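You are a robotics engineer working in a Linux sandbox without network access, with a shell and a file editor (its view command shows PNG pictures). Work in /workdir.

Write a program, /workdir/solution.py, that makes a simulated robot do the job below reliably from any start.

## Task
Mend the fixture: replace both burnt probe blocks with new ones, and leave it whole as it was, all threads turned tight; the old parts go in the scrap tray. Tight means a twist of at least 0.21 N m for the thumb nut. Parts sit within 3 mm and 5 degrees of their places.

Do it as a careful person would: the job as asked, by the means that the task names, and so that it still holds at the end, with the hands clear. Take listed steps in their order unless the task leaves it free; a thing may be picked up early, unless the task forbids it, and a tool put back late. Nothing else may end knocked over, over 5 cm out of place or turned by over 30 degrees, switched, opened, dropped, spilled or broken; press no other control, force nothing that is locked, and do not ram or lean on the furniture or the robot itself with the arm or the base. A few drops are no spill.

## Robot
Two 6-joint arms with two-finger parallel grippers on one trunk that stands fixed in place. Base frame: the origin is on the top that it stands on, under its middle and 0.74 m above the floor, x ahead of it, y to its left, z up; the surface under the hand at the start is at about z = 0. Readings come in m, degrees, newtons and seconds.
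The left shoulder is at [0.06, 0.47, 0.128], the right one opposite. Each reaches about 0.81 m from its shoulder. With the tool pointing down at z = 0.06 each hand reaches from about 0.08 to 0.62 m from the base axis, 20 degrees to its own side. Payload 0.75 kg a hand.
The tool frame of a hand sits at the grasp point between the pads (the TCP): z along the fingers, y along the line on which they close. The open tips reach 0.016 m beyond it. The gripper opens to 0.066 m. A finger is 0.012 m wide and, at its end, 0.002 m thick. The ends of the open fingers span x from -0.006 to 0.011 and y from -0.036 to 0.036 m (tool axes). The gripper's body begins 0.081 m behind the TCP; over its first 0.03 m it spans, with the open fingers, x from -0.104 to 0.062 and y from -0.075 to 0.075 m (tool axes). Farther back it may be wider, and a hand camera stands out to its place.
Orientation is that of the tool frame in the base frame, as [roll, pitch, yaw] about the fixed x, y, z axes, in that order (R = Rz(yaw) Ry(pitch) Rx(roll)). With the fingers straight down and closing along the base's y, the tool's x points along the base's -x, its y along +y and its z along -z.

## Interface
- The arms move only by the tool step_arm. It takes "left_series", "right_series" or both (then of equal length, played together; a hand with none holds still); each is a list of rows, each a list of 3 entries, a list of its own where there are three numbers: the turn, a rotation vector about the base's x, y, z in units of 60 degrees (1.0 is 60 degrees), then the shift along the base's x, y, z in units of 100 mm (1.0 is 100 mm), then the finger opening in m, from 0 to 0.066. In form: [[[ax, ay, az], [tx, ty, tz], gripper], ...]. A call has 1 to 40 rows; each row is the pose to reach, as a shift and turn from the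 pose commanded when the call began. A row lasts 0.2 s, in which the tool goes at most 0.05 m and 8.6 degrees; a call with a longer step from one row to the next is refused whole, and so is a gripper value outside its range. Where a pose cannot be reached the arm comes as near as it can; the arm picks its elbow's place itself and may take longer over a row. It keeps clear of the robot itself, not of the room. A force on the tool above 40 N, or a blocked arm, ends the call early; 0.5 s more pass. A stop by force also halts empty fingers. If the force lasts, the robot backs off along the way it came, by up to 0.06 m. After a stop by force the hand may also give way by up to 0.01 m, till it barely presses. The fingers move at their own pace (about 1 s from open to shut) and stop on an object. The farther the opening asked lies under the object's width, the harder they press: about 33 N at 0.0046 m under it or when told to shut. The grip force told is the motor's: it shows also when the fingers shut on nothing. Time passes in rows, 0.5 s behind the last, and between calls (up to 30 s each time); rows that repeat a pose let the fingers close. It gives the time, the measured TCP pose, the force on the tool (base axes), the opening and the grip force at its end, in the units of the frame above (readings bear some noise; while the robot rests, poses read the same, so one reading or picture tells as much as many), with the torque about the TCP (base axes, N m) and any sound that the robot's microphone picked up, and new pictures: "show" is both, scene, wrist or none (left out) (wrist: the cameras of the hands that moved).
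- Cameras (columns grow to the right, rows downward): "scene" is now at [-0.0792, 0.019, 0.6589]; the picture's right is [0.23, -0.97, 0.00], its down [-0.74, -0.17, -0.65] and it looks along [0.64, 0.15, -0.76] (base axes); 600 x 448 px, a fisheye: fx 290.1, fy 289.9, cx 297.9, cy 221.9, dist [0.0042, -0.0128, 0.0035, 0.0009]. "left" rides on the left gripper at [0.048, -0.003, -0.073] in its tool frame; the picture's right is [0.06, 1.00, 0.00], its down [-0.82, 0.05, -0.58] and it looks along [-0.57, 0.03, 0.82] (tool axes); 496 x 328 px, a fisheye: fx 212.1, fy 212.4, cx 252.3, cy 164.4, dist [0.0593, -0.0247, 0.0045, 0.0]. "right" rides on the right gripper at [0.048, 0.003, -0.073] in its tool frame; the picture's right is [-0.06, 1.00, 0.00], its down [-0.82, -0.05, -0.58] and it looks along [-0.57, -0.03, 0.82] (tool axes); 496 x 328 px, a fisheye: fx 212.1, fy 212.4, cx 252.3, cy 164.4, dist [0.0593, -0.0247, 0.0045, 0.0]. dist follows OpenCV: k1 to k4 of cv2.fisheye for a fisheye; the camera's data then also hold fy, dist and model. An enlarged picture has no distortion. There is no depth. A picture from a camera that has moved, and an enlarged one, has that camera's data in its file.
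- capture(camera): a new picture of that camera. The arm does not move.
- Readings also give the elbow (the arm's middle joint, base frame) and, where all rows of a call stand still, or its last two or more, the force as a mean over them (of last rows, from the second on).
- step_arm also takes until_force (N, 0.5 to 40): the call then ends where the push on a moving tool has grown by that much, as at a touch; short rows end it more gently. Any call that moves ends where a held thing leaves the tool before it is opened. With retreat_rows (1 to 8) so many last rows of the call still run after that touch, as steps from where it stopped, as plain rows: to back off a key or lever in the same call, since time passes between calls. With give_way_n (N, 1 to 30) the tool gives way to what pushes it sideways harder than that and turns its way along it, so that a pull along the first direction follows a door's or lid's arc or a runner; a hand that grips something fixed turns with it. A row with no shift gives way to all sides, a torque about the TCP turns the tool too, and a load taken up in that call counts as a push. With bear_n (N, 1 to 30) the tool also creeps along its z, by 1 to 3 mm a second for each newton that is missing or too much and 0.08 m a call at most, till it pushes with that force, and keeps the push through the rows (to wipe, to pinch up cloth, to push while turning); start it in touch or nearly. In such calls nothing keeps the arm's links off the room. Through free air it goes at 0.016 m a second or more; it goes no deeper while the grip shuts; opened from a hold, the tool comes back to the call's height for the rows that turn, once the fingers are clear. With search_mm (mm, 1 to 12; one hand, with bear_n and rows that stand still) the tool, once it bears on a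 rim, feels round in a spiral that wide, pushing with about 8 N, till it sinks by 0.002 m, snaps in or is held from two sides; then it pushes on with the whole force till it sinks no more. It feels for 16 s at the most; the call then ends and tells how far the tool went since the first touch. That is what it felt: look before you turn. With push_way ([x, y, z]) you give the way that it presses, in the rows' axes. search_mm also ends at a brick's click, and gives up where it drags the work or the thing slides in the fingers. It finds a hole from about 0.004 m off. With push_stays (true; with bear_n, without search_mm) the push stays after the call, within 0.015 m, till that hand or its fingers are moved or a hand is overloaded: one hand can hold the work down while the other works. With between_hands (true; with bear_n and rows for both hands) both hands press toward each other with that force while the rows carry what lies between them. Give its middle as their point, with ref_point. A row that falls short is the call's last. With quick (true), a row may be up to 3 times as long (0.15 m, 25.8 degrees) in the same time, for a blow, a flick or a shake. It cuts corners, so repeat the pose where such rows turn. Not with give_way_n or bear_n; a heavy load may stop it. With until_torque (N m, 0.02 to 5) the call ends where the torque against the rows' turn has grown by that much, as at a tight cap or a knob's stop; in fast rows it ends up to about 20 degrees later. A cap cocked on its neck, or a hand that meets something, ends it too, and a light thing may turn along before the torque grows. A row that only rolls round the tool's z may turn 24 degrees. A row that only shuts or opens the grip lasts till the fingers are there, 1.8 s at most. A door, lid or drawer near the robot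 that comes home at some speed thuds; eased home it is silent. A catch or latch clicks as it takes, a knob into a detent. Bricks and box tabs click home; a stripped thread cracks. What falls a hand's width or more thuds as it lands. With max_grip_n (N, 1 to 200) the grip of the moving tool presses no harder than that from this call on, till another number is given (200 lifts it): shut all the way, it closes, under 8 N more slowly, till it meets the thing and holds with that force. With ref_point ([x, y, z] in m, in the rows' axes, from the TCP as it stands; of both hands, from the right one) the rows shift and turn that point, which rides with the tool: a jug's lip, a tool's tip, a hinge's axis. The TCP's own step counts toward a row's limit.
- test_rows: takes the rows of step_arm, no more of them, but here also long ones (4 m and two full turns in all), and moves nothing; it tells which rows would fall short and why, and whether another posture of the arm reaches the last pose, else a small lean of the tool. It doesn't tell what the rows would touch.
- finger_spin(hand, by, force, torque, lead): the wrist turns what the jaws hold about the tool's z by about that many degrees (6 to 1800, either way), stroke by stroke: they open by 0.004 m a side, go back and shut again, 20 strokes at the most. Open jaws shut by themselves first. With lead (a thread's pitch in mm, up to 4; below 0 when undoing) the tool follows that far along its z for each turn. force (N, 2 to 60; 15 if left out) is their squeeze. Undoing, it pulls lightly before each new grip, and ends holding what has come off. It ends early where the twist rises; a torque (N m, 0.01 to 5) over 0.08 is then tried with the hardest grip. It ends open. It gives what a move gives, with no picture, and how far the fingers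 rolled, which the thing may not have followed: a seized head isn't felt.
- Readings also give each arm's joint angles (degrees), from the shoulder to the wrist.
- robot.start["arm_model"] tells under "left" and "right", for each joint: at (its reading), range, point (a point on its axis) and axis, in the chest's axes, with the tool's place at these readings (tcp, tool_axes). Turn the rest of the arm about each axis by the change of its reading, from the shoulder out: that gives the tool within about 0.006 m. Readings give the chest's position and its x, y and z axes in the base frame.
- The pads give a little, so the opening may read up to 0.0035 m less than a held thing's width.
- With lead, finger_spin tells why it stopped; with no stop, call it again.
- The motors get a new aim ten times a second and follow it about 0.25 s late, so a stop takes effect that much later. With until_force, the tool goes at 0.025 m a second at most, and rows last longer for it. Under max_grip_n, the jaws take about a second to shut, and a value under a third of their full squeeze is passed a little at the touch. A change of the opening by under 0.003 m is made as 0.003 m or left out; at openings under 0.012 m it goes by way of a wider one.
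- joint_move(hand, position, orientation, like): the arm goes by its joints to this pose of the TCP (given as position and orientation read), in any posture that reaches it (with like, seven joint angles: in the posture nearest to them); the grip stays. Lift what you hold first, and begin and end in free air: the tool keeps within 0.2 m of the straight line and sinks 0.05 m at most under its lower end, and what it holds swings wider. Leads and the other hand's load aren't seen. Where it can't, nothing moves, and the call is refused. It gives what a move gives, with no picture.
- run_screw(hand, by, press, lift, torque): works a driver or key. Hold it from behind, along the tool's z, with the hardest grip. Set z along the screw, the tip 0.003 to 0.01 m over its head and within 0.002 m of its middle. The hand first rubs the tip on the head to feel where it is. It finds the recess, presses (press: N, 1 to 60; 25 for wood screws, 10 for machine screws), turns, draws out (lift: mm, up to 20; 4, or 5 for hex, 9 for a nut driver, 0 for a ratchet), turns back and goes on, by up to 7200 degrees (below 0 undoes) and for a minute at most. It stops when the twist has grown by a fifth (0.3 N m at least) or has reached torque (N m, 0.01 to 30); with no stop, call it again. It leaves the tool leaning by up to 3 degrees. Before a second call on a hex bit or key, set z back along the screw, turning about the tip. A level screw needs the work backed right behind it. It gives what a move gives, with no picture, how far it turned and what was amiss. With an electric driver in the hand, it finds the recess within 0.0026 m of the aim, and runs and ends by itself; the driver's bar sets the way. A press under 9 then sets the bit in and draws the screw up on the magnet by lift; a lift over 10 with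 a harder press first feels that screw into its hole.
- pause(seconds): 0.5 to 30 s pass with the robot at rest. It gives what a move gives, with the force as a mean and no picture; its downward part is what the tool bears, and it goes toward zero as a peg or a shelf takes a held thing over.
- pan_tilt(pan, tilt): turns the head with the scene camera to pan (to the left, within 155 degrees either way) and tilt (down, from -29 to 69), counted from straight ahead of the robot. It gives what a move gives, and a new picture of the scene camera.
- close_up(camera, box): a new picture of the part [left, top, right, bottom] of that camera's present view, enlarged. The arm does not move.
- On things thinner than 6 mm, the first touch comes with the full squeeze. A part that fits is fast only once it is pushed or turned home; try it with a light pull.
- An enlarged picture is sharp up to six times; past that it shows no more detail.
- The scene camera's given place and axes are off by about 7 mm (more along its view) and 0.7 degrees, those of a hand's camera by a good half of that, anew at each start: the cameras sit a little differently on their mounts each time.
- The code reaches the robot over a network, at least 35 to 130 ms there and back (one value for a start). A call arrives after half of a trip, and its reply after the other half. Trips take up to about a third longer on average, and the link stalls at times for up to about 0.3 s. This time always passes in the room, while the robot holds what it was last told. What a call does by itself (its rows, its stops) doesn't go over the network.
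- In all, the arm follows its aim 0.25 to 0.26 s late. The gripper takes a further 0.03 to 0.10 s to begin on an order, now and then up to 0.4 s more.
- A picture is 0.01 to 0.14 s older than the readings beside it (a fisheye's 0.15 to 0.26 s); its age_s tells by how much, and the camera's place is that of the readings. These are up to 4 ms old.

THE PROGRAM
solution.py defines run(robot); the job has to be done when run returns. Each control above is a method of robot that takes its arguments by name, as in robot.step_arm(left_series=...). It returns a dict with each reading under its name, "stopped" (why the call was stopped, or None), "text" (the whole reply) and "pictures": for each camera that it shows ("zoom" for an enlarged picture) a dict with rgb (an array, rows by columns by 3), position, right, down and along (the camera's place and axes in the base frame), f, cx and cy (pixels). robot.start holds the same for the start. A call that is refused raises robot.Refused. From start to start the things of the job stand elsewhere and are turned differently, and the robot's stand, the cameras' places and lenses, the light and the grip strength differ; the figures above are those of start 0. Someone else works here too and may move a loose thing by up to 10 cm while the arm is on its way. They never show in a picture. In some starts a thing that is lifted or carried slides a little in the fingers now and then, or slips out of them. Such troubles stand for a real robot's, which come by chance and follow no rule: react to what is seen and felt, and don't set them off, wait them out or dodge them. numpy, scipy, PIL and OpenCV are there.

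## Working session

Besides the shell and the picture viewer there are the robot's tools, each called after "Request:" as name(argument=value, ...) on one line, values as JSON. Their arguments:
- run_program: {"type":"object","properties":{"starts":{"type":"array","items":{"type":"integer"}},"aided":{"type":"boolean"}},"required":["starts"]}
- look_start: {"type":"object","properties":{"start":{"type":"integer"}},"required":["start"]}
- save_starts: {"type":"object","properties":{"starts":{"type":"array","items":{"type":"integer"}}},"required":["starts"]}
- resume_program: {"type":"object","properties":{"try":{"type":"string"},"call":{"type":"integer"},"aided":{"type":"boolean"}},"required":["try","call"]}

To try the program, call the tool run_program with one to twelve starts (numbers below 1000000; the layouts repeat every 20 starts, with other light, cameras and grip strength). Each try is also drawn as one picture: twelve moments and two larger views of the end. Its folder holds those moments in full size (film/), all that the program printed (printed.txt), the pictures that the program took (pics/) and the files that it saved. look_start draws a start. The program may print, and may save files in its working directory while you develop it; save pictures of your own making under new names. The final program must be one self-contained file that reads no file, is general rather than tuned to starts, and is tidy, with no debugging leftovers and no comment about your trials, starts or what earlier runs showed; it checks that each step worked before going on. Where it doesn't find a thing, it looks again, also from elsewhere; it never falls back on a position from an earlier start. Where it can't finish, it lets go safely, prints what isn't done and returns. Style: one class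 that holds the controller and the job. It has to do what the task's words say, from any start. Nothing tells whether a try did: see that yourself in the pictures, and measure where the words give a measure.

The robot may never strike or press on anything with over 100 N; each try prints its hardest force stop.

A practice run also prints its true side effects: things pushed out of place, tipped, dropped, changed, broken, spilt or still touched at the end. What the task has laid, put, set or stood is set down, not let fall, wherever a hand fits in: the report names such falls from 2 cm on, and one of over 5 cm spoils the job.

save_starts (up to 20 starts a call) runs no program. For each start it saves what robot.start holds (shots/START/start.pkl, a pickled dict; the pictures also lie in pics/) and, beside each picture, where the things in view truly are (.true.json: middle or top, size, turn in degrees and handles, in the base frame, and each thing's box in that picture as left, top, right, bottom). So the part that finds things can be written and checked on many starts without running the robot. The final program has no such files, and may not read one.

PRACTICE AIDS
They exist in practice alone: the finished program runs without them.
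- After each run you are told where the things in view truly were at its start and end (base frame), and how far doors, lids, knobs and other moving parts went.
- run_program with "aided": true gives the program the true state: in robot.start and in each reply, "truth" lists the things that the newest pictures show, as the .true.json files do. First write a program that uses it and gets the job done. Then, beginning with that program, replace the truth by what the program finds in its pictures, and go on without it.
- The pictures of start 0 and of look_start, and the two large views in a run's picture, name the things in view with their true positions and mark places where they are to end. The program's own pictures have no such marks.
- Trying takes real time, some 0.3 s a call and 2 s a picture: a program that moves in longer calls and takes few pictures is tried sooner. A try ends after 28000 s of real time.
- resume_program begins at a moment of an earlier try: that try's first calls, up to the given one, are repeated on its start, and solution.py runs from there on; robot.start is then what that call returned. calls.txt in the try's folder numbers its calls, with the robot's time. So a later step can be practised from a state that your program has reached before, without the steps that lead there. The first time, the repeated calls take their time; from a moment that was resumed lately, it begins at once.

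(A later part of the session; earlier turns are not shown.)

```bash
cd /workdir; cat dev/b_robot.py
```

```text
# ----------------------------------------------------------------------------------------- the job

JOINTS = [0, 1, 3, 4, 5, 6]       # those of the seven readings that move
SIDE = {"left": 1, "right": -1}
WIDE = [98, 0, 398, 300]          # the part of a hand camera's view that holds the work
TRAVEL = 0.13                     # height of the TCP between places
STRETCH = 0.602                   # the most from shoulder to wrist
REACH = 0.565                     # of an upright tool at TRAVEL, from the arm's foot
ASKEW = 4                         # degrees of lean from which a part doesn't count as standing
SWINGS = np.linspace(-50, 34, 11)                 # degrees by which the tool can be swung just over the mat
GAZES = ((0, 58), (20, 50), (-20, 50), (0, 40))   # pan and tilt of the head
LOW, HIGH = -168, 162             # the wrist's angles at the ends of a stroke
LEAD = PITCH * (HIGH - LOW) / 360
TWIST = 0.38                      # N m at the wrist for a tight nut, with room for friction and noise


class Trouble(Exception):
    """A step didn't work out."""


class FixtureRepair:
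    """The controller of both arms, and the job."""

    def __init__(self, robot):
        self.robot = robot
        self.state = robot.start
        self.lens = dict(robot.start["pictures"])
        self.random = np.random.default_rng(0)
        self.hands = {}
        for hand in SIDE:
            model = robot.start["arm_model"][hand]
            chest = np.array(robot.start["chest position"])
            axes = np.array(model["axis"])[JOINTS]
            limits = np.radians(model["range"])[JOINTS]
            limits[2], limits[4, 0] = (0.35, 2.65), 0.3  # elbow and wrist are kept from straightening or folding
            u, _, v = np.linalg.svd(np.array(model["tool_axes"]).T)
            self.hands[hand] = dict(
                axes=axes / norm(axes, axis=1)[:, None], points=np.array(model["point"])[JOINTS] + chest,
                zero=np.radians(model["at"])[JOINTS], limits=limits, home=pose(model["tcp"] + chest, u @ v),
                mount=inv(self.reading(hand)) @ camera_pose(self.lens[hand]),
                errors=np.zeros(9), sightings=[], local=np.eye(4), rest=self.reading(hand), doubt=np.inf,
                sag=np.zeros(3), opening=0.066, part=None, grasp=None)
        self.head = np.eye(4)
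        self.fixture = self.mat = self.headroom = None
        self.scrap_tray, self.block_tray = (dict(tray, pose=None, seen=True) for tray in (SCRAP_TRAY, BLOCK_TRAY))
        self.parts = []
        self.to_do = ["take the nuts and plates off", "put the burnt blocks in the scrap tray",
                      "fit the new blocks", "put the plates back", "screw the nuts down tight"]

    # -- readings and kinematics

    def call(self, control, **arguments):
        try:
            reply = getattr(self.robot, control)(**arguments)
        except self.robot.Refused as refusal:
            raise Trouble(str(refusal)) from None
        if "left_position" in reply:
            self.state = reply
        return reply

    def reading(self, hand):
        axes = Rotation.from_euler("xyz", self.state[hand + "_orientation"], degrees=True).as_matrix()
        return pose(self.state[hand + "_position"], axes)

    def joints(self, hand):
        return np.radians(self.state[hand + "_joint angles"])[JOINTS]

    def wrist(self, hand):
        """The last joint's angle, counted about the tool's z."""
        arm = self.hands[hand]
        return np.degrees(self.joints(hand)[5]) * np.sign(arm["axes"][5] @ arm["home"][:3, 2])

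    def width(self, hand):
        return self.state[hand + "_grip_width"]

    def chain(self, hand, q):
        """The tool's pose and its Jacobian at these joint angles."""
        arm = self.hands[hand]
        T, axes, points = np.eye(4), [], []
        for axis, point, angle in zip(arm["axes"], arm["points"], q - arm["zero"]):
            axes.append(T[:3, :3] @ axis)
            points.append(apply(T, point))
            turn = cv2.Rodrigues(axis * angle)[0]
            T = T @ pose(point - turn @ point, turn)
        T = T @ arm["home"]
        return T, np.c_[np.cross(axes, T[:3, 3] - points), axes].T

    def corrected(self, hand, q, reading, errors):
        """Where the tool truly is, given six joint offsets and three of the arm's foot."""
        return pose(errors[6:]) @ self.chain(hand, q + errors[:6])[0] @ inv(self.chain(hand, q)[0]) @ reading

    def tool(self, hand):
        arm = self.hands[hand]
        return arm["local"] @ self.corrected(hand, self.joints(hand), self.reading(hand), arm["errors"])

    def solve(self, hand, target):
        """The joint readings that bring the tool to the target, and how far it stays short."""
        arm = self.hands[hand]
        goal = pose(-arm["errors"][6:]) @ inv(arm["local"]) @ target
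        x, y = goal[:2, 3] - arm["points"][0, :2]
        azimuth = np.degrees(np.arctan2(y, x))
        roll = wrap(heading(goal) - azimuth) * SIDE[hand]
        q = np.radians([-SIDE[hand] * azimuth, 10, 90, 0, 80, roll])
        for _ in range(30):
            T, J = self.chain(hand, q + arm["errors"][:6])
            miss = gap(goal, T)
            if norm(miss) < 1e-5:
                break
            q = q + np.clip(np.linalg.solve(J.T @ J + 1e-5 * np.eye(6), J.T @ miss), -0.3, 0.3)
            q = np.clip(q, *arm["limits"].T)
        return q, norm(miss)

    def reaches(self, hand, G):
        """Whether the tool can take a pose, and the one from which it comes down to it."""
        return all(self.solve(hand, P)[1] < 0.001 for P in (G, at_height(G @ shift(z=-0.035), TRAVEL)))

    def radius(self, hand, T):
        return norm(T[:2, 3] - self.hands[hand]["points"][0, :2])

    def nearer(self, T):
        return min(SIDE, key=lambda hand: self.radius(hand, T) + 0.002 * SIDE[hand])

    # -- motion

    def play(self, hand, steps, **options):
        """Run rows of shifts and turns; those that would overstretch the arm are drawn in.

        rest follows where the tool would be without friction; doubt tells how unsure that has become.
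        """
        arm, steps = self.hands[hand], np.array(steps, float)
        for v in steps:
            x, y, z = apply(moved(arm["rest"], v), (0, 0, -HAND)) - arm["points"][1]
            v[:2] -= np.array([x, y]) * max(1 - np.sqrt(STRETCH ** 2 - z ** 2) / np.hypot(x, y), 0)
        rows = [[(v[3:] / np.radians(60)).tolist(), (v[:3] * 10).tolist(), arm["opening"]] for v in steps]
        reply = self.call("step_arm", **{hand + "_series": rows}, **options)
        short = "out of reach" in reply["text"]
        arm["rest"] = moved(arm["rest"], steps[-1])
        arm["doubt"] += (norm(steps[-1, :3]) / 0.04) ** 2 + (norm(steps[-1, 3:]) / 0.2) ** 2
        if reply["stopped"] or short:
            arm["rest"] = shift(z=-0.02 * self.radius(hand, self.reading(hand))) @ self.reading(hand)
            arm["doubt"] = np.inf
        if arm["part"] and not self.holds(hand, arm["part"]):
            raise Trouble(f"the {arm['part']['kind']} left the fingers")
        if short or (reply["stopped"] and not options):
            raise Trouble(reply["stopped"] or "a pose is out of reach")
        return reply

    def way_to(self, hand, target):
        """The shift and turn that the command needs for the tool to reach the target."""
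        q, _ = self.solve(hand, target)
        goal = self.chain(hand, q)[0] @ inv(self.chain(hand, self.joints(hand))[0]) @ self.reading(hand)
        return gap(goal, self.hands[hand]["rest"])

    def glide(self, hand, target, pace):
        """Go straight to the target; friction leaves the tool some millimetres off."""
        way = self.way_to(hand, target)
        n = int(np.ceil(max(norm(way[:3]) / pace, np.degrees(norm(way[3:])) / 7, 1)))
        share = np.cumsum(np.r_[0.4, np.ones(n - 1), 0.6])
        share = share / share[-1]
        for first in range(0, len(share), 40):
            done = share[first - 1] if first else 0
            self.play(hand, np.outer(share[first:first + 40] - done, way))

    def detour(self, hand, start, end):
        """How far the middle of a way has to be put aside, to keep it clear of tall things."""
        if self.headroom is None:
            return np.zeros(2)
        offsets = grid(span(0.2, 0.02), span(0.2, 0.02))
        vias, k = (start + end) / 2 + offsets, np.linspace(0, 1, 12)[:, None, None]
        cost = 0.15 * norm(offsets, axis=1) + (norm(vias - self.hands[hand]["points"][0, :2], axis=1) > REACH)
        for point in (start, end):
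            nearness = np.maximum(0.13 - on_map(self.headroom, vias + k * (point - vias)), 0) / 0.02
            cost += norm(point - vias, axis=1) * (1 + (nearness ** 2).mean(0))
        return offsets[cost.argmin()]

    def move(self, hand, target, pace=0.03):
        """Go to the target, in two legs where something is in the way or the wrist turns far."""
        now = self.tool(hand)
        change = np.degrees(self.solve(hand, target)[0] - self.joints(hand))
        turn = SIDE[hand] * (change[5] - change[0])
        aside = self.detour(hand, now[:2, 3], target[:2, 3]) if distance(now, target) > 0.05 else np.zeros(2)
        if abs(turn) + abs(pitch(now)) + abs(pitch(target)) > 150 or aside.any():
            halfway = shift(*aside) @ pose((now[:3, 3] + target[:3, 3]) / 2)
            self.glide(hand, halfway @ spin(heading(now) + turn / 2) @ DOWN, pace)
        self.glide(hand, target, pace)

    def dither(self, hand, path, sizes):
        """Follow a path while all joints swing to and fro, which frees them of their friction."""
        load = np.interp(self.radius(hand, self.reading(hand)), [0.3, 0.55], [0, 1])
        degrees = [0.25, 0.55 + 0.45 * load, -0.7 - 0.25 * load, -0.4, 0.5, 0.3]
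        wave = self.chain(hand, self.joints(hand))[1] @ np.radians(degrees)
        self.play(hand, path + np.outer(sizes * (-1) ** np.arange(len(sizes)), wave))

    def shake(self, hand, way, pace=0.004, fade=15):
        """A short, exact move."""
        n = int(np.clip(np.ceil(max(norm(way[:3]) / pace, np.degrees(norm(way[3:])) / 3)), 1, 24))
        sizes = np.r_[np.full(n, 2.0), np.linspace(2.2, 0.3, fade), 0]
        self.dither(hand, np.outer(np.minimum(np.arange(1, len(sizes) + 1) / n, 1), way), sizes)

    def settle(self, hand, target, across=0.001, height=0.002, pace=0.004):
        """Bring the tool to a nearby target, to within the given bounds or till it touches something."""
        arm = self.hands[hand]
        for slack in (1, 1, 1.2, 1.5, 2, 3):
            self.shake(hand, self.way_to(hand, target), pace)
            if self.state[hand + "_wrist_force"][2] > 6:
                if norm(gap(target, self.tool(hand))[:3]) > 0.005:
                    raise Trouble("something is in the hand's way")
                return self.lift(hand, self.lag(hand) / 2, 1)
            arm["doubt"] = max(1 / (1 + 1 / arm["doubt"]), 0.4)
            arm["rest"] = moved(arm["rest"], arm["doubt"] * gap(self.reading(hand), arm["rest"]))
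            miss = gap(target, self.tool(hand)) / slack
            if norm(miss[:2]) < across and abs(miss[2]) < height and norm(miss[3:]) < np.radians(0.6):
                return
        if norm(miss[:3]) > 0.002:
            raise Trouble("the hand doesn't get to its aim")

    def roll(self, hand, angle, opening=None, rise=0.0, pace=22, **options):
        """Set the fingers, then turn the last joint to an angle, and no other joint with it."""
        arm = self.hands[hand]
        degrees = angle - self.wrist(hand)
        n = int(np.ceil(abs(degrees) / pace + 1e-6))
        share = np.arange(1 if opening is None else 0, n + 1) / n
        arm["opening"] = arm["opening"] if opening is None else opening
        axis = arm["rest"][:3, 2] + arm["sag"]
        rest = shift(z=rise) @ arm["rest"] @ spin(degrees)
        reply = self.play(hand, np.outer(share, np.r_[0, 0, rise, axis / norm(axis) * np.radians(degrees)]), **options)
        if not reply["stopped"]:
            arm["rest"] = rest
        return reply

    def learn_sag(self, hand, angle):
        """Roll in free air; the tool's wobble tells how far it hangs off its commanded axis."""
        arm = self.hands[hand]
        before, degrees = self.reading(hand), angle - self.wrist(hand)
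        arm["sag"] = np.zeros(3)
        self.roll(hand, angle)
        wobble = complex(*(self.reading(hand)[:3, 2] - before[:3, 2])[:2])
        off = wobble / (np.exp(-1j * np.radians(degrees)) - 1)
        arm["sag"] = np.clip([off.real, off.imag, 0], -0.04, 0.04)
        arm["rest"] = self.reading(hand)

    def grip(self, hand, opening):
        self.hands[hand]["opening"] = opening
        for _ in range(3):
            before = self.width(hand)
            self.play(hand, np.zeros((1, 6)))
            if abs(self.width(hand) - opening) < 0.0015 or abs(self.width(hand) - before) < 0.0005:
                break
            if opening == 0 and self.state[hand + "_finger_force"] > 15:
                break

    def lift(self, hand, height, rows):
        self.play(hand, np.outer(np.arange(1, rows + 1) / rows, [0, 0, height, 0, 0, 0]))

    def rise(self, hand, z=TRAVEL):
        for _ in range(3):
            now = self.tool(hand)
            if now[2, 3] > z - 0.004:
                break
            self.lift(hand, min(z - now[2, 3] + 0.004, 0.2), 6)

    def go(self, hand, target):
        """Travel to a pose in free air, by way of a safe height."""
        self.rise(hand)
        if norm(gap(target, self.tool(hand))[:2]) > 0.02 and target[2, 3] < TRAVEL - 0.005:
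            self.move(hand, at_height(target, TRAVEL))
        self.move(hand, target)

    def park(self, hand, turn=0):
        spot = shift(0.32, 0.46 * SIDE[hand], 0.29) @ spin(turn) @ DOWN
        if turn or norm(gap(spot, self.tool(hand))[:3]) > 0.03:
            self.rise(hand, 0.17)
            self.move(hand, spot, 0.04)

    def use(self, hand):
        """Get the other hand out of this one's way."""
        self.park("left" if hand == "right" else "right")

    # -- seeing

    def from_hand(self, hand, picture):
        """A picture of the hand's camera with that camera's true pose, and the things that block its view."""
        arm, tool = self.hands[hand], self.tool(hand)
        screens = placed(gripper(self.width(hand)), tool)
        held = placed(arm["part"]["solids"], tool @ arm["grasp"]) if arm["part"] else []
        return dict(picture, camera=tool @ arm["mount"], screens=screens + held, fingers=screens)

    def hand_view(self, hand):
        return self.from_hand(hand, self.call("close_up", camera=hand, box=WIDE)["pictures"]["zoom"])

    def scene_view(self, gaze):
        if norm(np.subtract(self.state["head pan, tilt"], gaze)) > 2:
            self.call("pan_tilt", pan=gaze[0], tilt=gaze[1])
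        picture = self.lens["scene"] = self.call("capture", camera="scene")["pictures"]["scene"]
        return dict(picture, camera=self.head @ camera_pose(picture), screens=[])

    def scene_detail(self, point, radius):
        """An enlarged part of the scene camera's view, round a point."""
        lens = self.lens["scene"]
        local = apply(inv(self.head @ camera_pose(lens)), point)
        half = np.clip(lens["f"] * radius / norm(local), 40, 150)
        middle = np.clip(project(lens, local), half, np.array(lens["rgb"].shape[1::-1]) - half)
        box = [int(v) for v in np.r_[middle - half, middle + half]]
        picture = self.call("close_up", camera="scene", box=box)["pictures"]["zoom"]
        return dict(picture, camera=self.head @ camera_pose(picture), screens=[])

    def calibrate_camera(self, hand):
        """Find where the hand's camera sits, from the outlines of the fingers at two openings."""
        arm, steps = self.hands[hand], span(0.013, 0.001)
        candidates = twists(grid(steps, steps, steps, [0], [0], [0]))
        for turn in (0, -60, -110, 40):  # each has another background
            self.park(hand, turn * SIDE[hand])
            sights = []
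            for opening, box in ((0.03, [168, 70, 338, 240]), (0.066, [138, 40, 368, 270])):
                self.grip(hand, opening)
                picture = self.call("close_up", camera=hand, box=box)["pictures"]["zoom"]
                sights.append((dict(picture, camera=arm["mount"], screens=[]), finger_tips(self.width(hand))))
            scores = sum(outline_scores(view, tips, np.eye(4), candidates) for view, tips in sights)
            found = fit(sights, np.eye(4), spread(6, 0.25), candidates[scores.argmax()], 10, 0.001)
            if found.share > 0.7:
                arm["mount"] = inv(found.pose) @ arm["mount"]
                return
        raise Trouble("the fingers can't be made out")

    def stack(self, but=None):
        """The parts that are on the fixture, in its frame."""
        return [solid for part in self.parts if part["fitted"] and part is not but
                for solid in placed(part["solids"], shift(z=part["raised"]) @ part["place"])]

    def sight_fixture(self, hand, view):
        """Measure the true pose of the hand against the fixture; improve the arm's model and the view by it."""
        arm, tool = self.hands[hand], self.tool(hand)
        solids = BASE + self.stack()
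        fits = [fit([(view, solids)], self.fixture, spread(2, 0.6))] if len(arm["sightings"]) > 1 else []
        if not fits or fits[0].share < 0.75:
            turns = twists(np.radians(grid([0], [0], [0], span(16, 2), span(16, 2), span(9, 3))))
            candidates = view["camera"] @ turns @ inv(view["camera"]) @ self.fixture
            guess = candidates[outline_scores(view, solids, self.fixture, candidates, 4).argmax()]
            fits.append(fit([(view, solids)], self.fixture, spread(15, 6), guess, 24))
        T, share, _, information = best(fits)
        if share < 0.6:
            return False
        T = fit([(view, BASE + unseen(self.stack()))], T, spread(1, 0.3), reach=3).pose  # the parts have some play
        true = self.fixture @ inv(T) @ tool
        covariance = inv(information + np.diag(spread(20, 8) ** -2.0)) + np.diag(spread(0.3, 0.12) ** 2)
        arm["sightings"].append((self.joints(hand), self.reading(hand), true, np.linalg.cholesky(inv(covariance)).T))
        self.refit_arm(hand)
        arm["local"] = true @ inv(self.corrected(hand, self.joints(hand), self.reading(hand), arm["errors"]))
        view.update(self.from_hand(hand, view))
        return True

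    def refit_arm(self, hand):
        arm = self.hands[hand]
        sigma = np.r_[np.radians([2, 1, 1, 6, 2.5, 4]), 0.006, 0.006, 0.003]
        sightings = arm["sightings"][:3] + arm["sightings"][3:][-7:]

        def misses(errors):
            out = [errors / sigma]
            for q, reading, true, weight in sightings:
                miss = true @ inv(self.corrected(hand, q, reading, errors))
                out.append(weight @ untwist(inv(self.fixture) @ miss @ self.fixture))
            return np.concatenate(out)

        arm["errors"] = least_squares(misses, arm["errors"], x_scale=sigma, loss="soft_l1", max_nfev=8).x

    def find_fixture(self):
        """Find the fixture with the scene camera, and correct that camera's pose by it."""
        solids = BASE + self.stack()
        nearby = twists(grid(span(0.02, 0.004), span(0.02, 0.004), [0], [0], [0], np.radians(span(6, 3))))
        for gaze in GAZES:
            view = self.scene_view(gaze)
            guesses = []
            for T in patches(view, "blue", 0.067, (0.035, 0.11), (0.1, 0.24)):
                scores = outline_scores(view, solids, T, T @ nearby, 1.0)
                guesses.append((scores.max(), T @ nearby[scores.argmax()]))
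            for _, guess in sorted(guesses, key=lambda g: -g[0])[:2]:
                view = self.scene_detail(apply(guess, (0, 0, 0.04)), 0.14)
                T, share = fit([(view, solids)], guess, spread([20, 20, 8], [0.7, 0.7, 10]), reach=24)[:2]
                if share > 0.65:
                    ray = T[:3, 3] - view["camera"][:3, 3]
                    self.fixture = at_height(pose(-0.3 * ray * T[2, 3] / ray[2]) @ level(T), 0)
                    self.head = self.fixture @ inv(T)
                    return
        raise Trouble("the fixture isn't in sight")

    def calibrate_arm(self, hand):
        """Look at the fixture from three poses, or more where it can't be made out."""
        side = SIDE[hand]
        self.use(hand)
        for x, y, z, turn in ((0, 0.11, 0.19, -90), (0, 0.14, 0.14, -65), (0, 0.07, 0.135, -90),
                              (0.02, 0.15, 0.2, -100), (0, 0.1, 0.16, -80)):
            self.move(hand, self.fixture @ shift(x, side * y, z) @ spin(side * turn) @ DOWN)
            self.sight_fixture(hand, self.hand_view(hand))
            if len(self.hands[hand]["sightings"]) > 2:
                return
        raise Trouble("the fixture can't be made out from the hand")
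```

```bash
cd /workdir; sed -n 1,360p dev/c_job.py
```

```text
    def survey(self, gaze=GAZES[0]):
        """With both hands out of the way, map the bare mat, the trays, and how far off tall things are."""
        for hand in SIDE:
            self.park(hand)
        view = self.scene_view(gaze)
        self.mat = cv2.medianBlur((hue_map(plan_view(view, 0), "green") > 0.4).astype(np.uint8), 5)
        if self.headroom is None:  # what is tall hides the mat right up to the map's border
            labels = cv2.connectedComponents(1 - np.pad(self.mat, 1))[1]
            self.headroom = cv2.distanceTransform(np.uint8(labels != labels[0, 0]), cv2.DIST_L2, 5)[1:-1, 1:-1] * CELL
        for tray in (self.scrap_tray, self.block_tray):
            sides = np.array(tray["size"][:2])
            for T in patches(view, tray["hue"], 0.8 * tray["size"][2], sides - 0.015, sides + 0.035):
                if distance(T, self.fixture) > 0.1:
                    tray["pose"] = T
        return view

    def find_trays(self):
        for gaze in GAZES:
            self.survey(gaze)
            if self.block_tray["pose"] is not None and self.scrap_tray["pose"] is not None:
                return
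        raise Trouble("a tray isn't in sight")

    def loose_parts(self, but):
        return [part for part in self.parts if part["seen"] and part is not but]

    def free_spots(self, part, hands):
        """Places on the bare mat where these hands can handle the part; those near the fixture come first."""
        taken = 1 - self.mat
        mark(taken, self.fixture, rect(0.13, 0.25))
        for other in self.loose_parts(part):
            mark(taken, level(other["pose"]), rect(other["size"][0] + 0.01, other["size"][1] + 0.01))
        half = max(part["size"][1] / 2 - 0.023, 0)
        room = cv2.distanceTransform(1 - taken, cv2.DIST_L2, 5) * CELL
        room = cv2.erode(room, np.ones((1, 2 * int(half / CELL) + 1), np.uint8))
        radii = [norm(MAP - self.hands[hand]["points"][0, :2], axis=2) for hand in hands]
        most, least = np.max(radii, 0), np.min(radii, 0)
        cost = (norm(MAP - self.fixture[:2, 3], axis=2) + 6 * np.maximum(0.06 - room, 0)
                + 4 * np.maximum(0.14 - self.headroom, 0)
                + 3 * np.maximum(most - 0.5, 0) + 6 * np.maximum(0.29 - least, 0))
        if len(hands) == 1:  # the middle strip is kept for what goes from hand to hand
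            cost += 0.15 * (abs(MAP[..., 1]) < 0.09 + half)
        cost[(room < 0.042) | (self.headroom < 0.1) | (most > REACH) | (least < 0.24)] = np.inf
        spots = []
        while len(spots) < 50 and np.isfinite(cost.min()):
            spots.append(shift(*MAP[np.unravel_index(cost.argmin(), cost.shape)]))
            cost[norm(MAP - spots[-1][:2, 3], axis=2) < 0.025] = np.inf
        return spots

    def sight_held(self, hand, view):
        """Measure how the held part sits in the fingers: it may have slid or swung."""
        arm = self.hands[hand]
        tips = self.tool(hand) @ TIPS
        sights = [(dict(view, screens=view["fingers"]), placed(arm["part"]["solids"], inv(TIPS) @ arm["grasp"]))]
        sigma = spread([2, 0.6, 3], [0.7, 4, 8 if arm["part"]["kind"] == "nut" else 2])
        found = fit(sights, tips, sigma, reach=8, step=0.002)
        if found.share < 0.85:
            guesses = tips @ twists(grid(span(0.012, 0.002), [0], span(0.009, 0.0015), [0],
                                         np.radians(span(24, 4)), [0]))
            guesses = [*guesses[outline_scores(*sights[0], tips, guesses).argsort()[:-40:-5]],
                       tips @ shift(z=0.003), tips @ shift(z=0.006)]
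            other = best(fit(sights, T, sigma, reach=8, step=0.002) for T in guesses)
            found = other if other.share > found.share + 0.03 else found
        if found.share >= 0.55:
            arm["grasp"] = TIPS @ inv(tips) @ found.pose @ inv(TIPS) @ arm["grasp"]
            view.update(self.from_hand(hand, view))

    def sight_seated(self, view, part):
        """Whether a part is at its place on the fixture; notes how far it stands above its seat."""
        seat, solids = self.seat(part), part["solids"]
        view = dict(view, screens=view["screens"] + placed(BASE[1:2] + self.stack(part), self.fixture))
        turns = np.radians(span(12, 6)) if part["kind"] == "nut" else [0]
        guesses = seat @ twists(grid([0], [0], np.arange(0, part["entry"] - part["seat"], 0.001), [0], [0], turns))
        guess = guesses[outline_scores(view, solids, seat, guesses, 1.5).argmax()]
        T, share = fit([(view, solids)], guess, spread([0.7, 0.7, 3], [2, 0.7, 3]), reach=8, step=0.002)[:2]
        if share < 0.55 or distance(T, seat) > 0.003 or (part["kind"] == "nut" and wrong_way_up(view, T)):
            return False
        part.update(fitted=True, raised=max(T[2, 3] - seat[2, 3], 0), seen=False)
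        return True

    def sight_loose(self, view, part, guess, wide=False):
        """Fit a thing that lies much as guessed."""
        view = dict(view, screens=view["screens"] + placed(BASE[:1], self.fixture))
        for reach, step, turn, blur in ((0.018, 0.003, 8, 4.0), (0.003, 0.001, 3, 1.5))[not wide:]:
            steps = twists(grid(span(reach, step), span(reach, step), [0], [0], [0], np.radians(span(3 * turn, turn))))
            guesses = pose(guess[:3, 3]) @ steps @ pose(axes=guess[:3, :3])
            guess = guesses[outline_scores(view, part["solids"], guess, guesses, blur).argmax()]
        slack = 1.2 if abs(wrap(lean(guess), 180)) < ASKEW else 5
        sights, sigma = [(view, part["solids"])], spread(4, [slack, slack, 8])
        found = fit(sights, guess, sigma, reach=8, step=0.002)
        if part["kind"] == "nut" and wrong_way_up(view, found.pose):
            found = fit(sights, found.pose @ FLIP, sigma, reach=8, step=0.002)
        return found._replace(pose=level(found.pose)) if lean(found.pose) < ASKEW else found

    def search_view(self, view, part, near):
        """Look for a loose thing as it last lay, then wherever its colour shows; notes its pose."""
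        others = [self.where(p) for p in self.parts
                  if p is not part and p["kind"] == part["kind"] and (p["seen"] or p["fitted"])]

        def wanted(T):
            return distance(T, near) < 0.17 and all(distance(T, other) > 0.018 for other in others)

        def fits():
            if part["seen"]:
                yield [self.sight_loose(view, part, part["pose"], True)]
            for upright, T in match_silhouettes(view, part, wanted):
                yield [self.sight_loose(view, part, level(upright)), self.sight_loose(view, part, T)]

        found = []
        for some in fits():
            found += [f for f in some if f.share > 0.66 and wanted(f.pose) and self.rests(part, f.pose)]
            if any(f.share > 0.8 and f.merit > 0.4 for f in found):
                break
        if found:
            T = max(found, key=lambda f: f.merit + 0.04 * (lean(f.pose) < ASKEW)).pose
            part.update(pose=T, seen=True, fitted=False)
        return bool(found)

    def rests(self, part, T):
        """Whether a thing at this pose would lie on something, and not in it."""
        points = apply(T, corners(part["solids"]))
        highest = 0.09 if distance(T, self.fixture) < 0.13 else 0.032
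        sunk = clearance(points, placed(BASE[:1], self.fixture)) < -0.006
        return -0.012 < points[:, 2].min() < highest and not sunk and (lean(T) < 130 or part["kind"] == "nut")

    def look_at(self, hand, T, z=0.15):
        """A view from the hand of the surroundings of a place, taken clear of tall things."""
        radius = self.radius(hand, T)
        radius = np.clip(radius - 0.06, np.clip(radius, 0.22, 0.27), 0.52)
        outward = pose((*self.hands[hand]["points"][0, :2], z)) @ spin(self.bearing(hand, T))
        while radius > 0.27 and on_map(self.headroom, apply(outward, (radius, 0, 0))) < 0.1:
            radius -= 0.01
        self.use(hand)
        self.go(hand, outward @ shift(radius) @ DOWN)
        return self.hand_view(hand)

    def likely_spots(self, part):
        """Where to look for a part: where it was, then wherever the scene camera shows its colour."""
        last, size = self.where(part), np.sort(part["size"])
        if part["fitted"] or part["seen"]:
            yield last
        for gaze in GAZES[:3]:
            found = patches(self.survey(gaze), part["hue"], 0.01, size[[0, 2]] / 2, 1.4 * size[1:] + 0.03)
            found = [T for T in found if on_map(self.headroom, T[:2, 3]) > 0.01
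                     and all(distance(T, other["pose"]) > 0.015 for other in self.loose_parts(part))]
            yield from sorted(found, key=lambda T: distance(T, last))[:3] + [last, self.fixture]

    def look_for(self, part):
        """Find a part anew; no two looks are from quite the same place."""
        for spot in self.likely_spots(part):
            hand = self.nearer(spot)
            if self.radius(hand, spot) < REACH + 0.08:
                self.hands[hand]["opening"] = 0.066
                view = self.look_at(hand, shift(*self.random.normal(0, 0.01, 2)) @ spot,
                                    max(spot[2, 3] + 0.06, self.random.uniform(0.14, 0.18)))
                if distance(spot, self.fixture) < 0.15 and self.sight_fixture(hand, view):
                    if self.sight_seated(view, part):
                        return
                if self.search_view(view, part, spot):
                    return
        raise Trouble(f"the {part['kind']} isn't in sight")

    def find_burnt(self):
        """Tell the two burnt blocks from the good one by their dark tops."""
        blocks = [part for part in self.parts if part["kind"] == "block"]
        tops = grid([-0.0155, -0.0135, 0.0135, 0.0155], span(0.008, 0.004), [0.018])
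        for hand, z in ((self.nearer(self.fixture), 0.15), ("left", 0.17), ("right", 0.17)):
            view = self.look_at(hand, self.fixture, z)
            if self.sight_fixture(hand, view):
                spots = [project(view, apply(inv(view["camera"]) @ self.seat(block), tops)) for block in blocks]
                light = np.median(pixels(view["rgb"], np.array(spots)), axis=(1, 2))
                kinds = ["burnt block" if own < 0.65 * max(light) else "block" for own in light]
                if kinds.count("burnt block") == 2:
                    for block, kind in zip(blocks, kinds):
                        block.update(KINDS[kind], kind=kind)
                    return [block for block in blocks if block["kind"] == "burnt block"]
        raise Trouble("two burnt blocks can't be made out")

    # -- choosing grasps

    def add_part(self, kind, y, T=None):
        """Note a part that belongs at y on the fixture: one that is there, or a loose one near T."""
        self.parts.append(dict(KINDS[kind], kind=kind, place=shift(0, y, KINDS[kind]["seat"]),
                               fitted=T is None, raised=0.0, pose=T, seen=False))
        return self.parts[-1]

    def seat(self, part):
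        return self.fixture @ part["place"]

    def where(self, part):
        return shift(z=part["raised"]) @ self.seat(part) if part["fitted"] else part["pose"]

    def bearing(self, hand, T):
        return np.degrees(np.arctan2(*(T[:2, 3] - self.hands[hand]["points"][0, :2])[::-1]))

    def easy_heading(self, hand, part, T):
        return self.bearing(hand, T) if part["kind"] == "nut" else -90 * SIDE[hand]

    def grasp_pose(self, hand, part, T, goal=None):
        """The tool's pose for the plain grip on a part that stands at T; for far blocks it is swung outward."""
        far = max(self.radius(hand, T), self.radius(hand, T if goal is None else goal))
        angle = np.interp(far, [0.53, 0.61], [0, 17]) if "block" in part["kind"] else 0.0
        easy = self.easy_heading(hand, part, T)
        turn = easy + wrap(heading(T) + 90 - easy, part["period"])
        tips = pose(T[:3, 3] + [0, 0, part["hold"]]) @ spin(turn) @ DOWN @ swing(-angle)
        return tips @ (shift(z=-TIP) if part["kind"] == "nut" else inv(TIPS))

    def handy(self, hand, T):
        """A pose for the held part: T, turned in a way that makes no odds to the part but suits the arm."""
        part = self.hands[hand]["part"]
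        turn = wrap(self.easy_heading(hand, part, T) - heading(self.carry_pose(hand, T)))
        return T @ spin(turn - wrap(turn, part["period"]))

    def carry_pose(self, hand, T):
        """The tool's pose that brings the held part to T."""
        return T @ inv(self.hands[hand]["grasp"])

    def landing_pose(self, hand, T):
        """The tool's pose that rests the held part on the place of T, turned like T as far as the tool can swing."""
        arm, G = self.hands[hand], self.carry_pose(hand, T)
        G = G @ swing(np.clip(pitch(G), SWINGS[0], SWINGS[-1]) - pitch(G))
        return self.carry_pose(hand, resting(arm["part"]["solids"], G @ arm["grasp"], T[:3, 3]))

    def near_tall(self, G, opening):
        return on_map(self.headroom, apply(G, hull_points(opening))).min() < 0.015

    def obstacles(self, part, loose=True):
        solids = placed(BASE + self.stack(part), self.fixture)
        for tray in (self.scrap_tray, self.block_tray):
            solids += placed(walls(*tray["size"]), tray["pose"])
        for other in self.loose_parts(part) if loose else []:
            solids += placed(other["solids"], other["pose"])
        return solids

    def odd_grasps(self, hand, part):
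        """Grips on a part however it lies, as (cost, tool pose, opening); those that can right it cost least."""
        T = part["pose"]
        middle, easy = apply(T, part["solids"][0]["middle"]), self.bearing(hand, T)
        floor = min(apply(T, corners(part["solids"]))[:, 2].min(), TRAY_FLOOR)
        for turn in range(0, 360, {"nut": 30, "block": 90, "burnt block": 90}.get(part["kind"], 180)):
            line = (T @ spin(turn))[:3, 0]
            if abs(line[2]) > 0.6:
                continue
            down = (line[2] * line - [0, 0, 1]) / np.sqrt(1 - line[2] ** 2)
            square = pose(middle, np.c_[np.cross(line, down), line, down])
            awkward = 30 * abs(line[2]) + 0.1 * abs(wrap(heading(square) - easy))
            opening = min(part["size"][int(turn % 180 == 90)] + 0.014, 0.066)
            for angle, depth in grid(SWINGS, [0.006, 0.0035, 0.001, -0.0015]):
                G = square @ swing(angle) @ shift(z=depth) @ inv(TIPS)
                need = pitch(inv(T) @ G)
                left = abs(need - np.clip(need, SWINGS[0], SWINGS[-1]))
                if apply(G, hull_points(opening))[:, 2].min() > floor:
                    yield awkward + 1.5 * left + 0.3 * abs(need) + 0.2 * abs(angle) - 2000 * depth, G, opening

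    def choose_grasp(self, hand, part, goal):
        """The tool's pose and opening for a loose part, and whether that is the plain grip; None without room."""
        solids = self.obstacles(part)
        G = self.grasp_pose(hand, part, part["pose"], goal)
        if lean(part["pose"]) < ASKEW and finger_room(G, part["opening"], solids) > 0.001:
            return G, part["opening"], True
        ranked = []
        for cost, G, opening in self.odd_grasps(hand, part):
            spare = finger_room(G, opening, solids)
            if spare > (0.001 if "plate" in part["kind"] else -0.003):
                ranked.append((cost + 8000 * max(0.004 - spare, 0) + 200 * self.near_tall(G, opening), G, opening))
        for _, G, opening in sorted(ranked, key=lambda entry: entry[0]):
            if self.reaches(hand, G):
                return G, opening, False
        return None

    def choose_landing(self, hand, spots):
        """How the held part is to come down, on the first of some spots where the hand has room.

        One that is held askew is brought as nearly upright as the tool can be swung; where that
        leaves it on its side, there has to be room for the next grip, which swings the other way.
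        """
        part, grasp = self.hands[hand]["part"], self.hands[hand]["grasp"]
        need, opening, solids = pitch(inv(grasp)), part["opening"], self.obstacles(part)
        if spots and abs(need) < 20:
            return self.handy(hand, spots[0])
        for angle in sorted(SWINGS, key=lambda a: abs(a - need)):
            swings = [0, SWINGS[1 if need > 0 else -2] - angle] if abs(need - angle) > 45 else [0]
            for spot, turn in product(spots, range(-90, 270, 180 if "plate" in part["kind"] else 30)):
                T = spot @ pose(axes=(spin(turn) @ DOWN @ swing(angle) @ grasp)[:3, :3])
                tips = self.landing_pose(hand, T) @ TIPS
                if all(not self.near_tall(G, opening) and finger_room(G, opening, solids) > 0.006
                       and self.reaches(hand, G) for G in (tips @ swing(a) @ inv(TIPS) for a in swings)):
                    return T
        raise Trouble(f"there is no room for the {part['kind']}")

    # -- handling

    def holds(self, hand, part):
        fits = any(-0.006 < self.width(hand) - size < 0.003 for size in part["size"][:2])
        return fits and self.state[hand + "_finger_force"] > 8

    def take_hold(self, hand, part, T):
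        """Shut the fingers on the part at T; they bring it square and into their middle."""
        self.grip(hand, 0.0)
        if not self.holds(hand, part):
            raise Trouble(f"the fingers missed the {part['kind']}")
        grasp, middle = inv(self.tool(hand)) @ T, part["solids"][0]["middle"]
        line = grasp[1, :3]
        k = abs(line[:2]).argmax()
        turn = np.cross(np.eye(3)[k] * np.sign(line[k]), line) / np.sinc(np.arccos(min(abs(line[k]), 1)) / np.pi)
        grasp = grasp @ twist(np.r_[middle, turn]) @ pose(-middle)
        grasp[1, 3] -= apply(grasp, middle)[1]
        self.hands[hand].update(part=part, grasp=grasp)
        part.update(fitted=False, pose=T, seen=False)

    def let_go(self, hand, part):
        """Ease off any push, open the fingers and lift them clear."""
        self.lift(hand, max(self.lag(hand), 0), 1)
        self.hands[hand]["part"] = None
        self.grip(hand, part["opening"])
        self.lift(hand, 0.035, 6)

    def lag(self, hand):
        """How far something keeps the tool above the place where it would hang."""
        return gap(self.reading(hand), self.hands[hand]["rest"])[2]

    def touch(self, hand):
        """The lag that tells a touch from friction; nearer its foot the arm is stiffer."""
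        return 0.008 * self.radius(hand, self.reading(hand))

    def sink(self, hand, depth):
        self.shake(hand, np.r_[0, 0, -depth, 0, 0, 0], 0.002, 8)

    def lower(self, hand, target):
        """Go down in short steps till the tool meets something; gives how far it is above the target."""
        for _ in range(10):
            left = gap(self.tool(hand), target)[2]
            if self.lag(hand) > self.touch(hand) or left < -0.012:
                break
            self.sink(hand, np.interp(left, [0, 0.003], [1.5, 2.2]) * self.touch(hand) - self.lag(hand))
        return gap(self.tool(hand), target)[2]

    def feel(self, hand, first, turn):
        """Press lightly and slide to and fro in four directions, till what is held drops into its place."""
        k = np.arange(1, 37)
        angle = np.radians(first + 45 * ((k - 1) // 8))
        slide = 0.003 * np.sin(k * np.pi / 4) * (k <= 32)
        path = np.zeros((36, 6))
        path[:, 0], path[:, 1] = slide * np.cos(angle), slide * np.sin(angle)
        path[:, 2] = self.lag(hand) - 1.3 * self.touch(hand)
        path[:, 5] = np.radians(turn) * np.sin(k * np.pi / 16) * (k <= 32)
        self.dither(hand, path, np.r_[np.full(28, 2.0), np.linspace(2, 0, 8)])

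    def insert(self, hand, target):
        """Work the held part down to the target, feeling round where it catches."""
        for first, turn in ((0, 0), (22, 1.3), (45, -1.3)):
            if self.lower(hand, target) < 0.0025:
                return
            self.feel(hand, first, turn)
        self.lower(hand, target)

    def set_down(self, hand, spots):
        """Set the held part down on one of some spots; if askew, it tips onto its nearest face as it is let go."""
        arm, T = self.hands[hand], self.choose_landing(hand, spots)
```

```bash
cd /workdir; sed -n 361,700p dev/c_job.py
```

```text
        part = arm["part"]
        self.mat[mark(np.zeros_like(self.mat), pose(T[:3, 3]), rect(*part["size"][:2])) > 0] = 0
        self.go(hand, shift(z=0.045) @ self.landing_pose(hand, T))
        self.sight_held(hand, self.hand_view(hand))
        target = self.landing_pose(hand, T)
        self.settle(hand, shift(z=0.011) @ target, 0.003, 0.004, pace=0.008)
        if self.lower(hand, target) > 0.009:
            raise Trouble(f"something is in the way of the {part['kind']}")
        G = self.tool(hand)
        x, y, _ = apply(G @ arm["grasp"], part["solids"][0]["middle"])
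        tipped = G @ swing(wrap(pitch(inv(arm["grasp"])) - pitch(G), 90)) @ arm["grasp"]
        part.update(pose=resting(part["solids"], tipped, (x, y, T[2, 3])), seen=True)
        self.let_go(hand, part)

    def way_out(self, hand, plate):
        """The shortest slide that frees a plate for the fingers; other parts are pushed only if they must be."""
        flat = at_height(level(plate["pose"]), 0)
        face = apply(flat, grid(span(0.027, 0.009), span(0.088, 0.008), [0.002]))
        G = self.grasp_pose(hand, plate, flat)
        for solids in (self.obstacles(plate), self.obstacles(plate, loose=False)):
            gaps = [min(clearance(face, [solid]), 0.004) - 0.002 for solid in solids]
            for way in sorted(grid(span(0.12, 0.01), span(0.12, 0.01), [0]), key=norm)[5:]:
                if (0.22 < self.radius(hand, pose(way) @ G) < REACH and clearance(face + way, solids) > 0.005
                        and finger_room(pose(way) @ G, plate["opening"], solids) > 0.008):
                    swept = np.concatenate([face + k * way for k in np.arange(0.1, 1, 0.1)])
                    if all(clearance(swept, [solid]) >= least for solid, least in zip(solids, gaps)):
                        return way
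        raise Trouble(f"the {plate['kind']} is hemmed in")

    def drag(self, hand, plate):
        """Hook the shut fingers into a plate's middle window and draw it into the open."""
        T, way = plate["pose"], self.way_out(hand, plate)
        hook = self.grasp_pose(hand, plate, pose(apply(T, (0, 0, 0.006)) - [0, 0, 0.006]) @ spin(heading(T)))
        self.hands[hand]["opening"] = 0.0
        self.go(hand, shift(z=0.04) @ hook)
        self.settle(hand, shift(z=0.018) @ hook, 0.002, 0.003, pace=0.008)
        self.lower(hand, hook)
        self.shake(hand, np.r_[way[:2] * (1 + 0.007 / norm(way)), -max(T[2, 3], 0), 0, 0, 0])
        self.lift(hand, 0.045, 8)
        plate["pose"] = at_height(pose(way) @ level(T), 0)
        self.survey()

    def pick_up(self, hand, part, goal):
        """Lift a loose part that is to go to the goal; gives whether the grip is the plain one."""
        arm = self.hands[hand]
        for _ in range(3):
            arm["opening"] = 0.066
            T = part["pose"]
            self.go(hand, at_height(self.grasp_pose(hand, part, T, goal), 0.11 + 0.7 * T[2, 3]))
            if not self.search_view(self.hand_view(hand), part, T):
                raise Trouble(f"the {part['kind']} isn't where it was")
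            choice = self.choose_grasp(hand, part, goal)
            if choice or "plate" not in part["kind"] or part["pose"][2, 3] > 0.03:
                break
            self.drag(hand, part)
        if not choice:
            raise Trouble(f"the fingers have no room at the {part['kind']}")
        G, arm["opening"], plain = choice
        self.go(hand, G @ shift(z=-0.035))
        self.settle(hand, G @ shift(z=-0.019), 0.002, 0.003, pace=0.008)
        T, share = self.sight_loose(self.hand_view(hand), part, part["pose"])[:2]
        if share < 0.6 or abs(lean(T) - lean(part["pose"])) > 45:
            raise Trouble(f"the {part['kind']} isn't where it was")
        self.settle(hand, T @ inv(part["pose"]) @ G, 0.0012, 0.0012)
        if plain and "plate" in part["kind"]:  # the tips go right down to the mat
            self.sink(hand, 0.0025)
        self.take_hold(hand, part, T)
        self.lift(hand, 0.04, 8)
        return plain

    def reach_seat(self, hand, part, deeper=0.0):
        """Bring the open fingers round a part that is on the fixture."""
        G = self.grasp_pose(hand, part, self.where(part))
        self.hands[hand]["opening"] = part["opening"]
        self.go(hand, at_height(G, max(0.115, G[2, 3] + 0.03)))
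        self.sight_fixture(hand, self.hand_view(hand))
        self.settle(hand, shift(z=part["size"][2] - part["hold"] + 0.006) @ G, 0.0015, 0.003, pace=0.008)
        if not self.sight_fixture(hand, self.hand_view(hand)):
            raise Trouble("the fixture can't be made out")
        self.settle(hand, shift(z=-deeper) @ G, 0.001, 0.0012)
        return G

    def take_off(self, hand, part):
        """Lift a plate or a block off the fixture."""
        self.reach_seat(hand, part, 0.0025 * ("plate" in part["kind"]))
        self.take_hold(hand, part, self.where(part))
        self.lift(hand, part["entry"] + 0.017 - part["seat"], 16)

    def put_on(self, hand, part):
        """Lower the held part into its place; it is let go only when it has got there."""
        arm = self.hands[hand]
        home = self.handy(hand, at_height(self.seat(part), part["stop"]))
        above = shift(z=part["entry"] + 0.006 - part["stop"])
        self.go(hand, at_height(self.carry_pose(hand, home), TRAVEL))
        self.sight_held(hand, self.hand_view(hand))
        for _ in range(3):
            if abs(pitch(self.carry_pose(hand, home))) > 24:
                raise Trouble(f"the {part['kind']} has swung in the fingers")
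            self.settle(hand, shift(z=0.004) @ above @ self.carry_pose(hand, home), 0.002, 0.003, pace=0.006)
            view = self.hand_view(hand)
            self.sight_held(hand, view)
            if "plate" not in part["kind"]:  # a plate hides the base
                self.sight_fixture(hand, view)
            self.settle(hand, above @ self.carry_pose(hand, home), 0.0005, 0.0025)
            self.insert(hand, self.carry_pose(hand, home))
            self.sight_held(hand, self.hand_view(hand))
            if gap(self.tool(hand) @ arm["grasp"], home)[2] < 0.003:
                part.update(fitted=True, raised=part["stop"] - part["seat"])
                return self.let_go(hand, part)
            self.lift(hand, self.way_to(hand, above @ self.carry_pose(hand, home))[2], 10)
        raise Trouble(f"the {part['kind']} doesn't go into its place")

    def check_seat(self, hand, part, height):
        """See that a part is at its place, no higher than this."""
        view = self.hand_view(hand)
        if not (self.sight_fixture(hand, view) and self.sight_seated(view, part)):
            raise Trouble(f"the {part['kind']} isn't seen at its place")
        if part["seat"] + part["raised"] > height + 0.003:
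            raise Trouble(f"the {part['kind']} stands too high")

    # -- the nuts

    def straddle(self, hand, nut, angle):
        """Put the open fingers round a nut on its stud, with the wrist at the start of a stroke."""
        G = self.reach_seat(hand, nut)
        self.learn_sag(hand, angle)
        self.settle(hand, pose(G[:3, 3]) @ spin(heading(self.tool(hand))) @ DOWN, 0.0007, 0.0012)

    def roll_back(self, hand, nut, angle):
        """Open the fingers and turn them round the nut, keeping them at its height."""
        tool = self.tool(hand)
        target = at_height(tool, self.grasp_pose(hand, nut, self.where(nut))[2, 3])
        rise = self.way_to(hand, target)[2] + gap(target, tool)[2] / 2
        self.roll(hand, angle, nut["opening"], np.clip(rise, -0.002, 0.005))

    def unscrew(self, hand, nut):
        """Turn a nut off its stud stroke by stroke; a light pull tells when it is free."""
        self.straddle(hand, nut, HIGH)
        for _ in range(14):
            self.roll_back(hand, nut, HIGH)
            self.roll(hand, LOW, 0.0, LEAD)
            if not self.holds(hand, nut):
                raise Trouble("the fingers missed the nut")
            nut["raised"] = min(nut["raised"] + LEAD, 0.008)
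            if nut["raised"] > 0.007:
                before = self.tool(hand)
                self.shake(hand, np.r_[0, 0, 0.008, 0, 0, 0])
                lifted = gap(self.tool(hand), before)[2]
                if lifted > 0.0045:
                    self.take_hold(hand, nut, shift(z=lifted) @ self.where(nut))
                    self.rise(hand)
                    self.roll(hand, 0)
                    return
                self.lift(hand, -0.008, 1)
        raise Trouble("a nut doesn't come off")

    def tighten(self, hand, nut):
        """Turn a nut on in small steps till the wrist bears the full twist; gives whether it does."""
        self.let_go(hand, nut)
        self.straddle(hand, nut, LOW)
        self.grip(hand, 0.0)
        for _ in range(24):
            self.roll(hand, self.wrist(hand) + 3)
            if not self.holds(hand, nut):
                raise Trouble("the nut slipped out of the fingers")
            torques = [self.state[hand + "_wrist_torque"][2]]
            while len(torques) < 4 and np.mean(torques) > TWIST - 0.04:
                torques.append(self.call("pause", seconds=0.5)[hand + "_wrist_torque"][2])
            if np.mean(torques) > TWIST:
                return True
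        return False

    # -- the steps of the job

    def fetch(self, part, goal=None):
        """Get a part into a hand that reaches the goal, by way of the mat if need be; gives that hand."""
        reach = REACH + 0.03 * ("block" in part["kind"])
        for _ in range(6):
            T = self.where(part)
            to = T if goal is None else goal
            if max(self.radius(self.nearer(P), P) for P in (T, to)) > reach:
                raise Trouble(f"the {part['kind']} or its goal is out of reach")
            hand = min(SIDE, key=lambda h: max(self.radius(h, T), self.radius(h, to)) + 0.002 * SIDE[h])
            if self.radius(hand, T) > reach or lean(T) > ASKEW:
                hand = self.nearer(T)
            direct, plain = self.radius(hand, to) <= reach, True
            self.use(hand)
            if not part["fitted"]:
                plain = self.pick_up(hand, part, to if direct else T)
            elif part["kind"] == "nut":
                self.unscrew(hand, part)
            else:
                self.take_off(hand, part)
            if direct and (plain or part["kind"] == "burnt block"):
                return hand
            self.set_down(hand, self.free_spots(part, [hand] if direct or lean(T) > ASKEW else SIDE))
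        raise Trouble(f"the {part['kind']} can't be stood up")

    def set_aside(self, part):
        self.survey()
        hand = self.fetch(part)
        self.set_down(hand, self.free_spots(part, [hand]))

    def scrap(self, block):
        """Stand a burnt block in its half of the scrap tray."""
        tray = self.scrap_tray
        self.survey()
        if not self.scrapped(block):
            hand = self.fetch(block, tray["pose"])
            if not any(self.search_view(self.look_at(hand, tray["pose"], z), tray, tray["pose"]) for z in (0.15, 0.2)):
                raise Trouble("the scrap tray isn't where it was")
            spots = [level(tray["pose"] @ shift(0, y, TRAY_FLOOR)) for y in (-0.03, 0.03)]
            others = [p["pose"] for p in self.loose_parts(block) if p["kind"] == block["kind"]] or [self.fixture]
            self.set_down(hand, [max(spots, key=lambda T: min(distance(T, P) for P in others))])
        view = self.look_at(self.nearer(tray["pose"]), tray["pose"])
        if not (self.search_view(view, tray, tray["pose"]) and self.search_view(view, block, block["pose"])
                and self.scrapped(block)):
            raise Trouble("the burnt block isn't seen in the scrap tray")

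    def scrapped(self, block):
        x, y, z = apply(inv(self.scrap_tray["pose"]) @ self.where(block), block["solids"][0]["middle"])
        return not block["fitted"] and abs(x) < 0.042 and abs(y) < 0.057 and z < 0.028

    def put_back(self, part):
        if not part["fitted"] or part["seat"] + part["raised"] > part["stop"] + 0.003:
            self.survey()
            hand = self.fetch(part, self.seat(part))
            self.put_on(hand, part)
            self.check_seat(hand, part, part["stop"])

    def screw_down(self, nut):
        """Put a nut on its stud, run it down till it meets the plate, and tighten it."""
        self.put_back(nut)
        hand = self.nearer(self.seat(nut))
        self.use(hand)
        self.straddle(hand, nut, LOW)
        for stroke in range(11):
            self.roll_back(hand, nut, LOW)
            push = 0.003 * (stroke == 0)
            reply = self.roll(hand, HIGH, 0.0, -LEAD - push, 22 if nut["raised"] > 0.003 else 11, until_torque=0.12)
            nut["raised"] = max(nut["raised"] - LEAD, 0)
            if reply["stopped"] and self.tighten(hand, nut):
                self.let_go(hand, nut)
                self.roll(hand, 0)
                return self.check_seat(hand, nut, nut["seat"] - 0.001)
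        raise Trouble("a nut doesn't take its thread")

    def free_hands(self):
        """Draw both hands back from the work, and stand what they still hold on the mat."""
        for hand, arm in self.hands.items():
            part = arm["part"]
            if part and not self.holds(hand, part):
                part["pose"] = at_height(level(self.tool(hand) @ arm["grasp"]), 0)
                arm["part"] = part = None
            if not part and self.width(hand) > 0.004:
                self.grip(hand, min(self.width(hand) + 0.014, 0.066))
            if self.tool(hand)[2, 3] < TRAVEL - 0.01:  # slowly at first, in case the fingers are caught
                self.lift(hand, 0.036, 12)
                self.rise(hand)
            if part:
                self.set_down(hand, self.free_spots(part, [hand]))
            self.grip(hand, 0.066)
            if abs(self.wrist(hand)) > 100:
                self.roll(hand, 0)

    def attempt(self, step, *parts, tries=8):
        """Do a step; after any trouble free the hands, find the step's parts anew and do it again."""
        for count in range(tries):
            try:
                if count:
                    self.free_hands()
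                    for part in parts:
                        self.look_for(part)
                return step(*parts)
            except Trouble as trouble:
                print(f"Trouble: {trouble}.")
        raise Trouble(f"a step failed {tries} times")

    def get_ready(self):
        for hand in SIDE:
            self.calibrate_camera(hand)
        self.find_fixture()
        self.find_trays()
        for hand in SIDE:
            self.calibrate_arm(hand)

    def mend(self):
        """Do the job, and keep the list of what is still to do."""
        nuts = [self.add_part("nut", y) for y in STUDS]
        plates = [self.add_part(kind, 0) for kind in ("nest plate", "guide plate")]
        for y in POCKETS:
            block = self.add_part("block", y)
            block["solids"] = unseen(block["solids"])  # its colour isn't known yet
        self.attempt(self.get_ready, tries=3)
        for part in nuts + plates:
            self.attempt(self.set_aside, part)
        self.to_do.pop(0)
        burnt = self.attempt(self.find_burnt, tries=3)
        for block in burnt:
            self.attempt(self.scrap, block)
        self.to_do.pop(0)
        for block in burnt[::-1]:
            new = self.add_part("block", block["place"][1, 3], at_height(self.block_tray["pose"], TRAY_FLOOR))
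            self.attempt(self.put_back, new)
        self.to_do.pop(0)
        for plate in plates[::-1]:
            self.attempt(self.put_back, plate)
        self.to_do.pop(0)
        for nut in nuts:
            self.attempt(self.screw_down, nut)
        self.to_do.pop(0)

    def run(self):
        try:
            self.mend()
            print("The fixture is mended.")
        except Trouble as trouble:
            print(f"Giving up: {trouble}. Not done: {'; '.join(self.to_do)}.")
        for _ in range(3):
            try:
                self.free_hands()
                for hand in SIDE:
                    self.park(hand)
                return
            except Trouble as trouble:
                print(f"Trouble in clearing the hands: {trouble}.")


def run(robot):
    FixtureRepair(robot).run()
```

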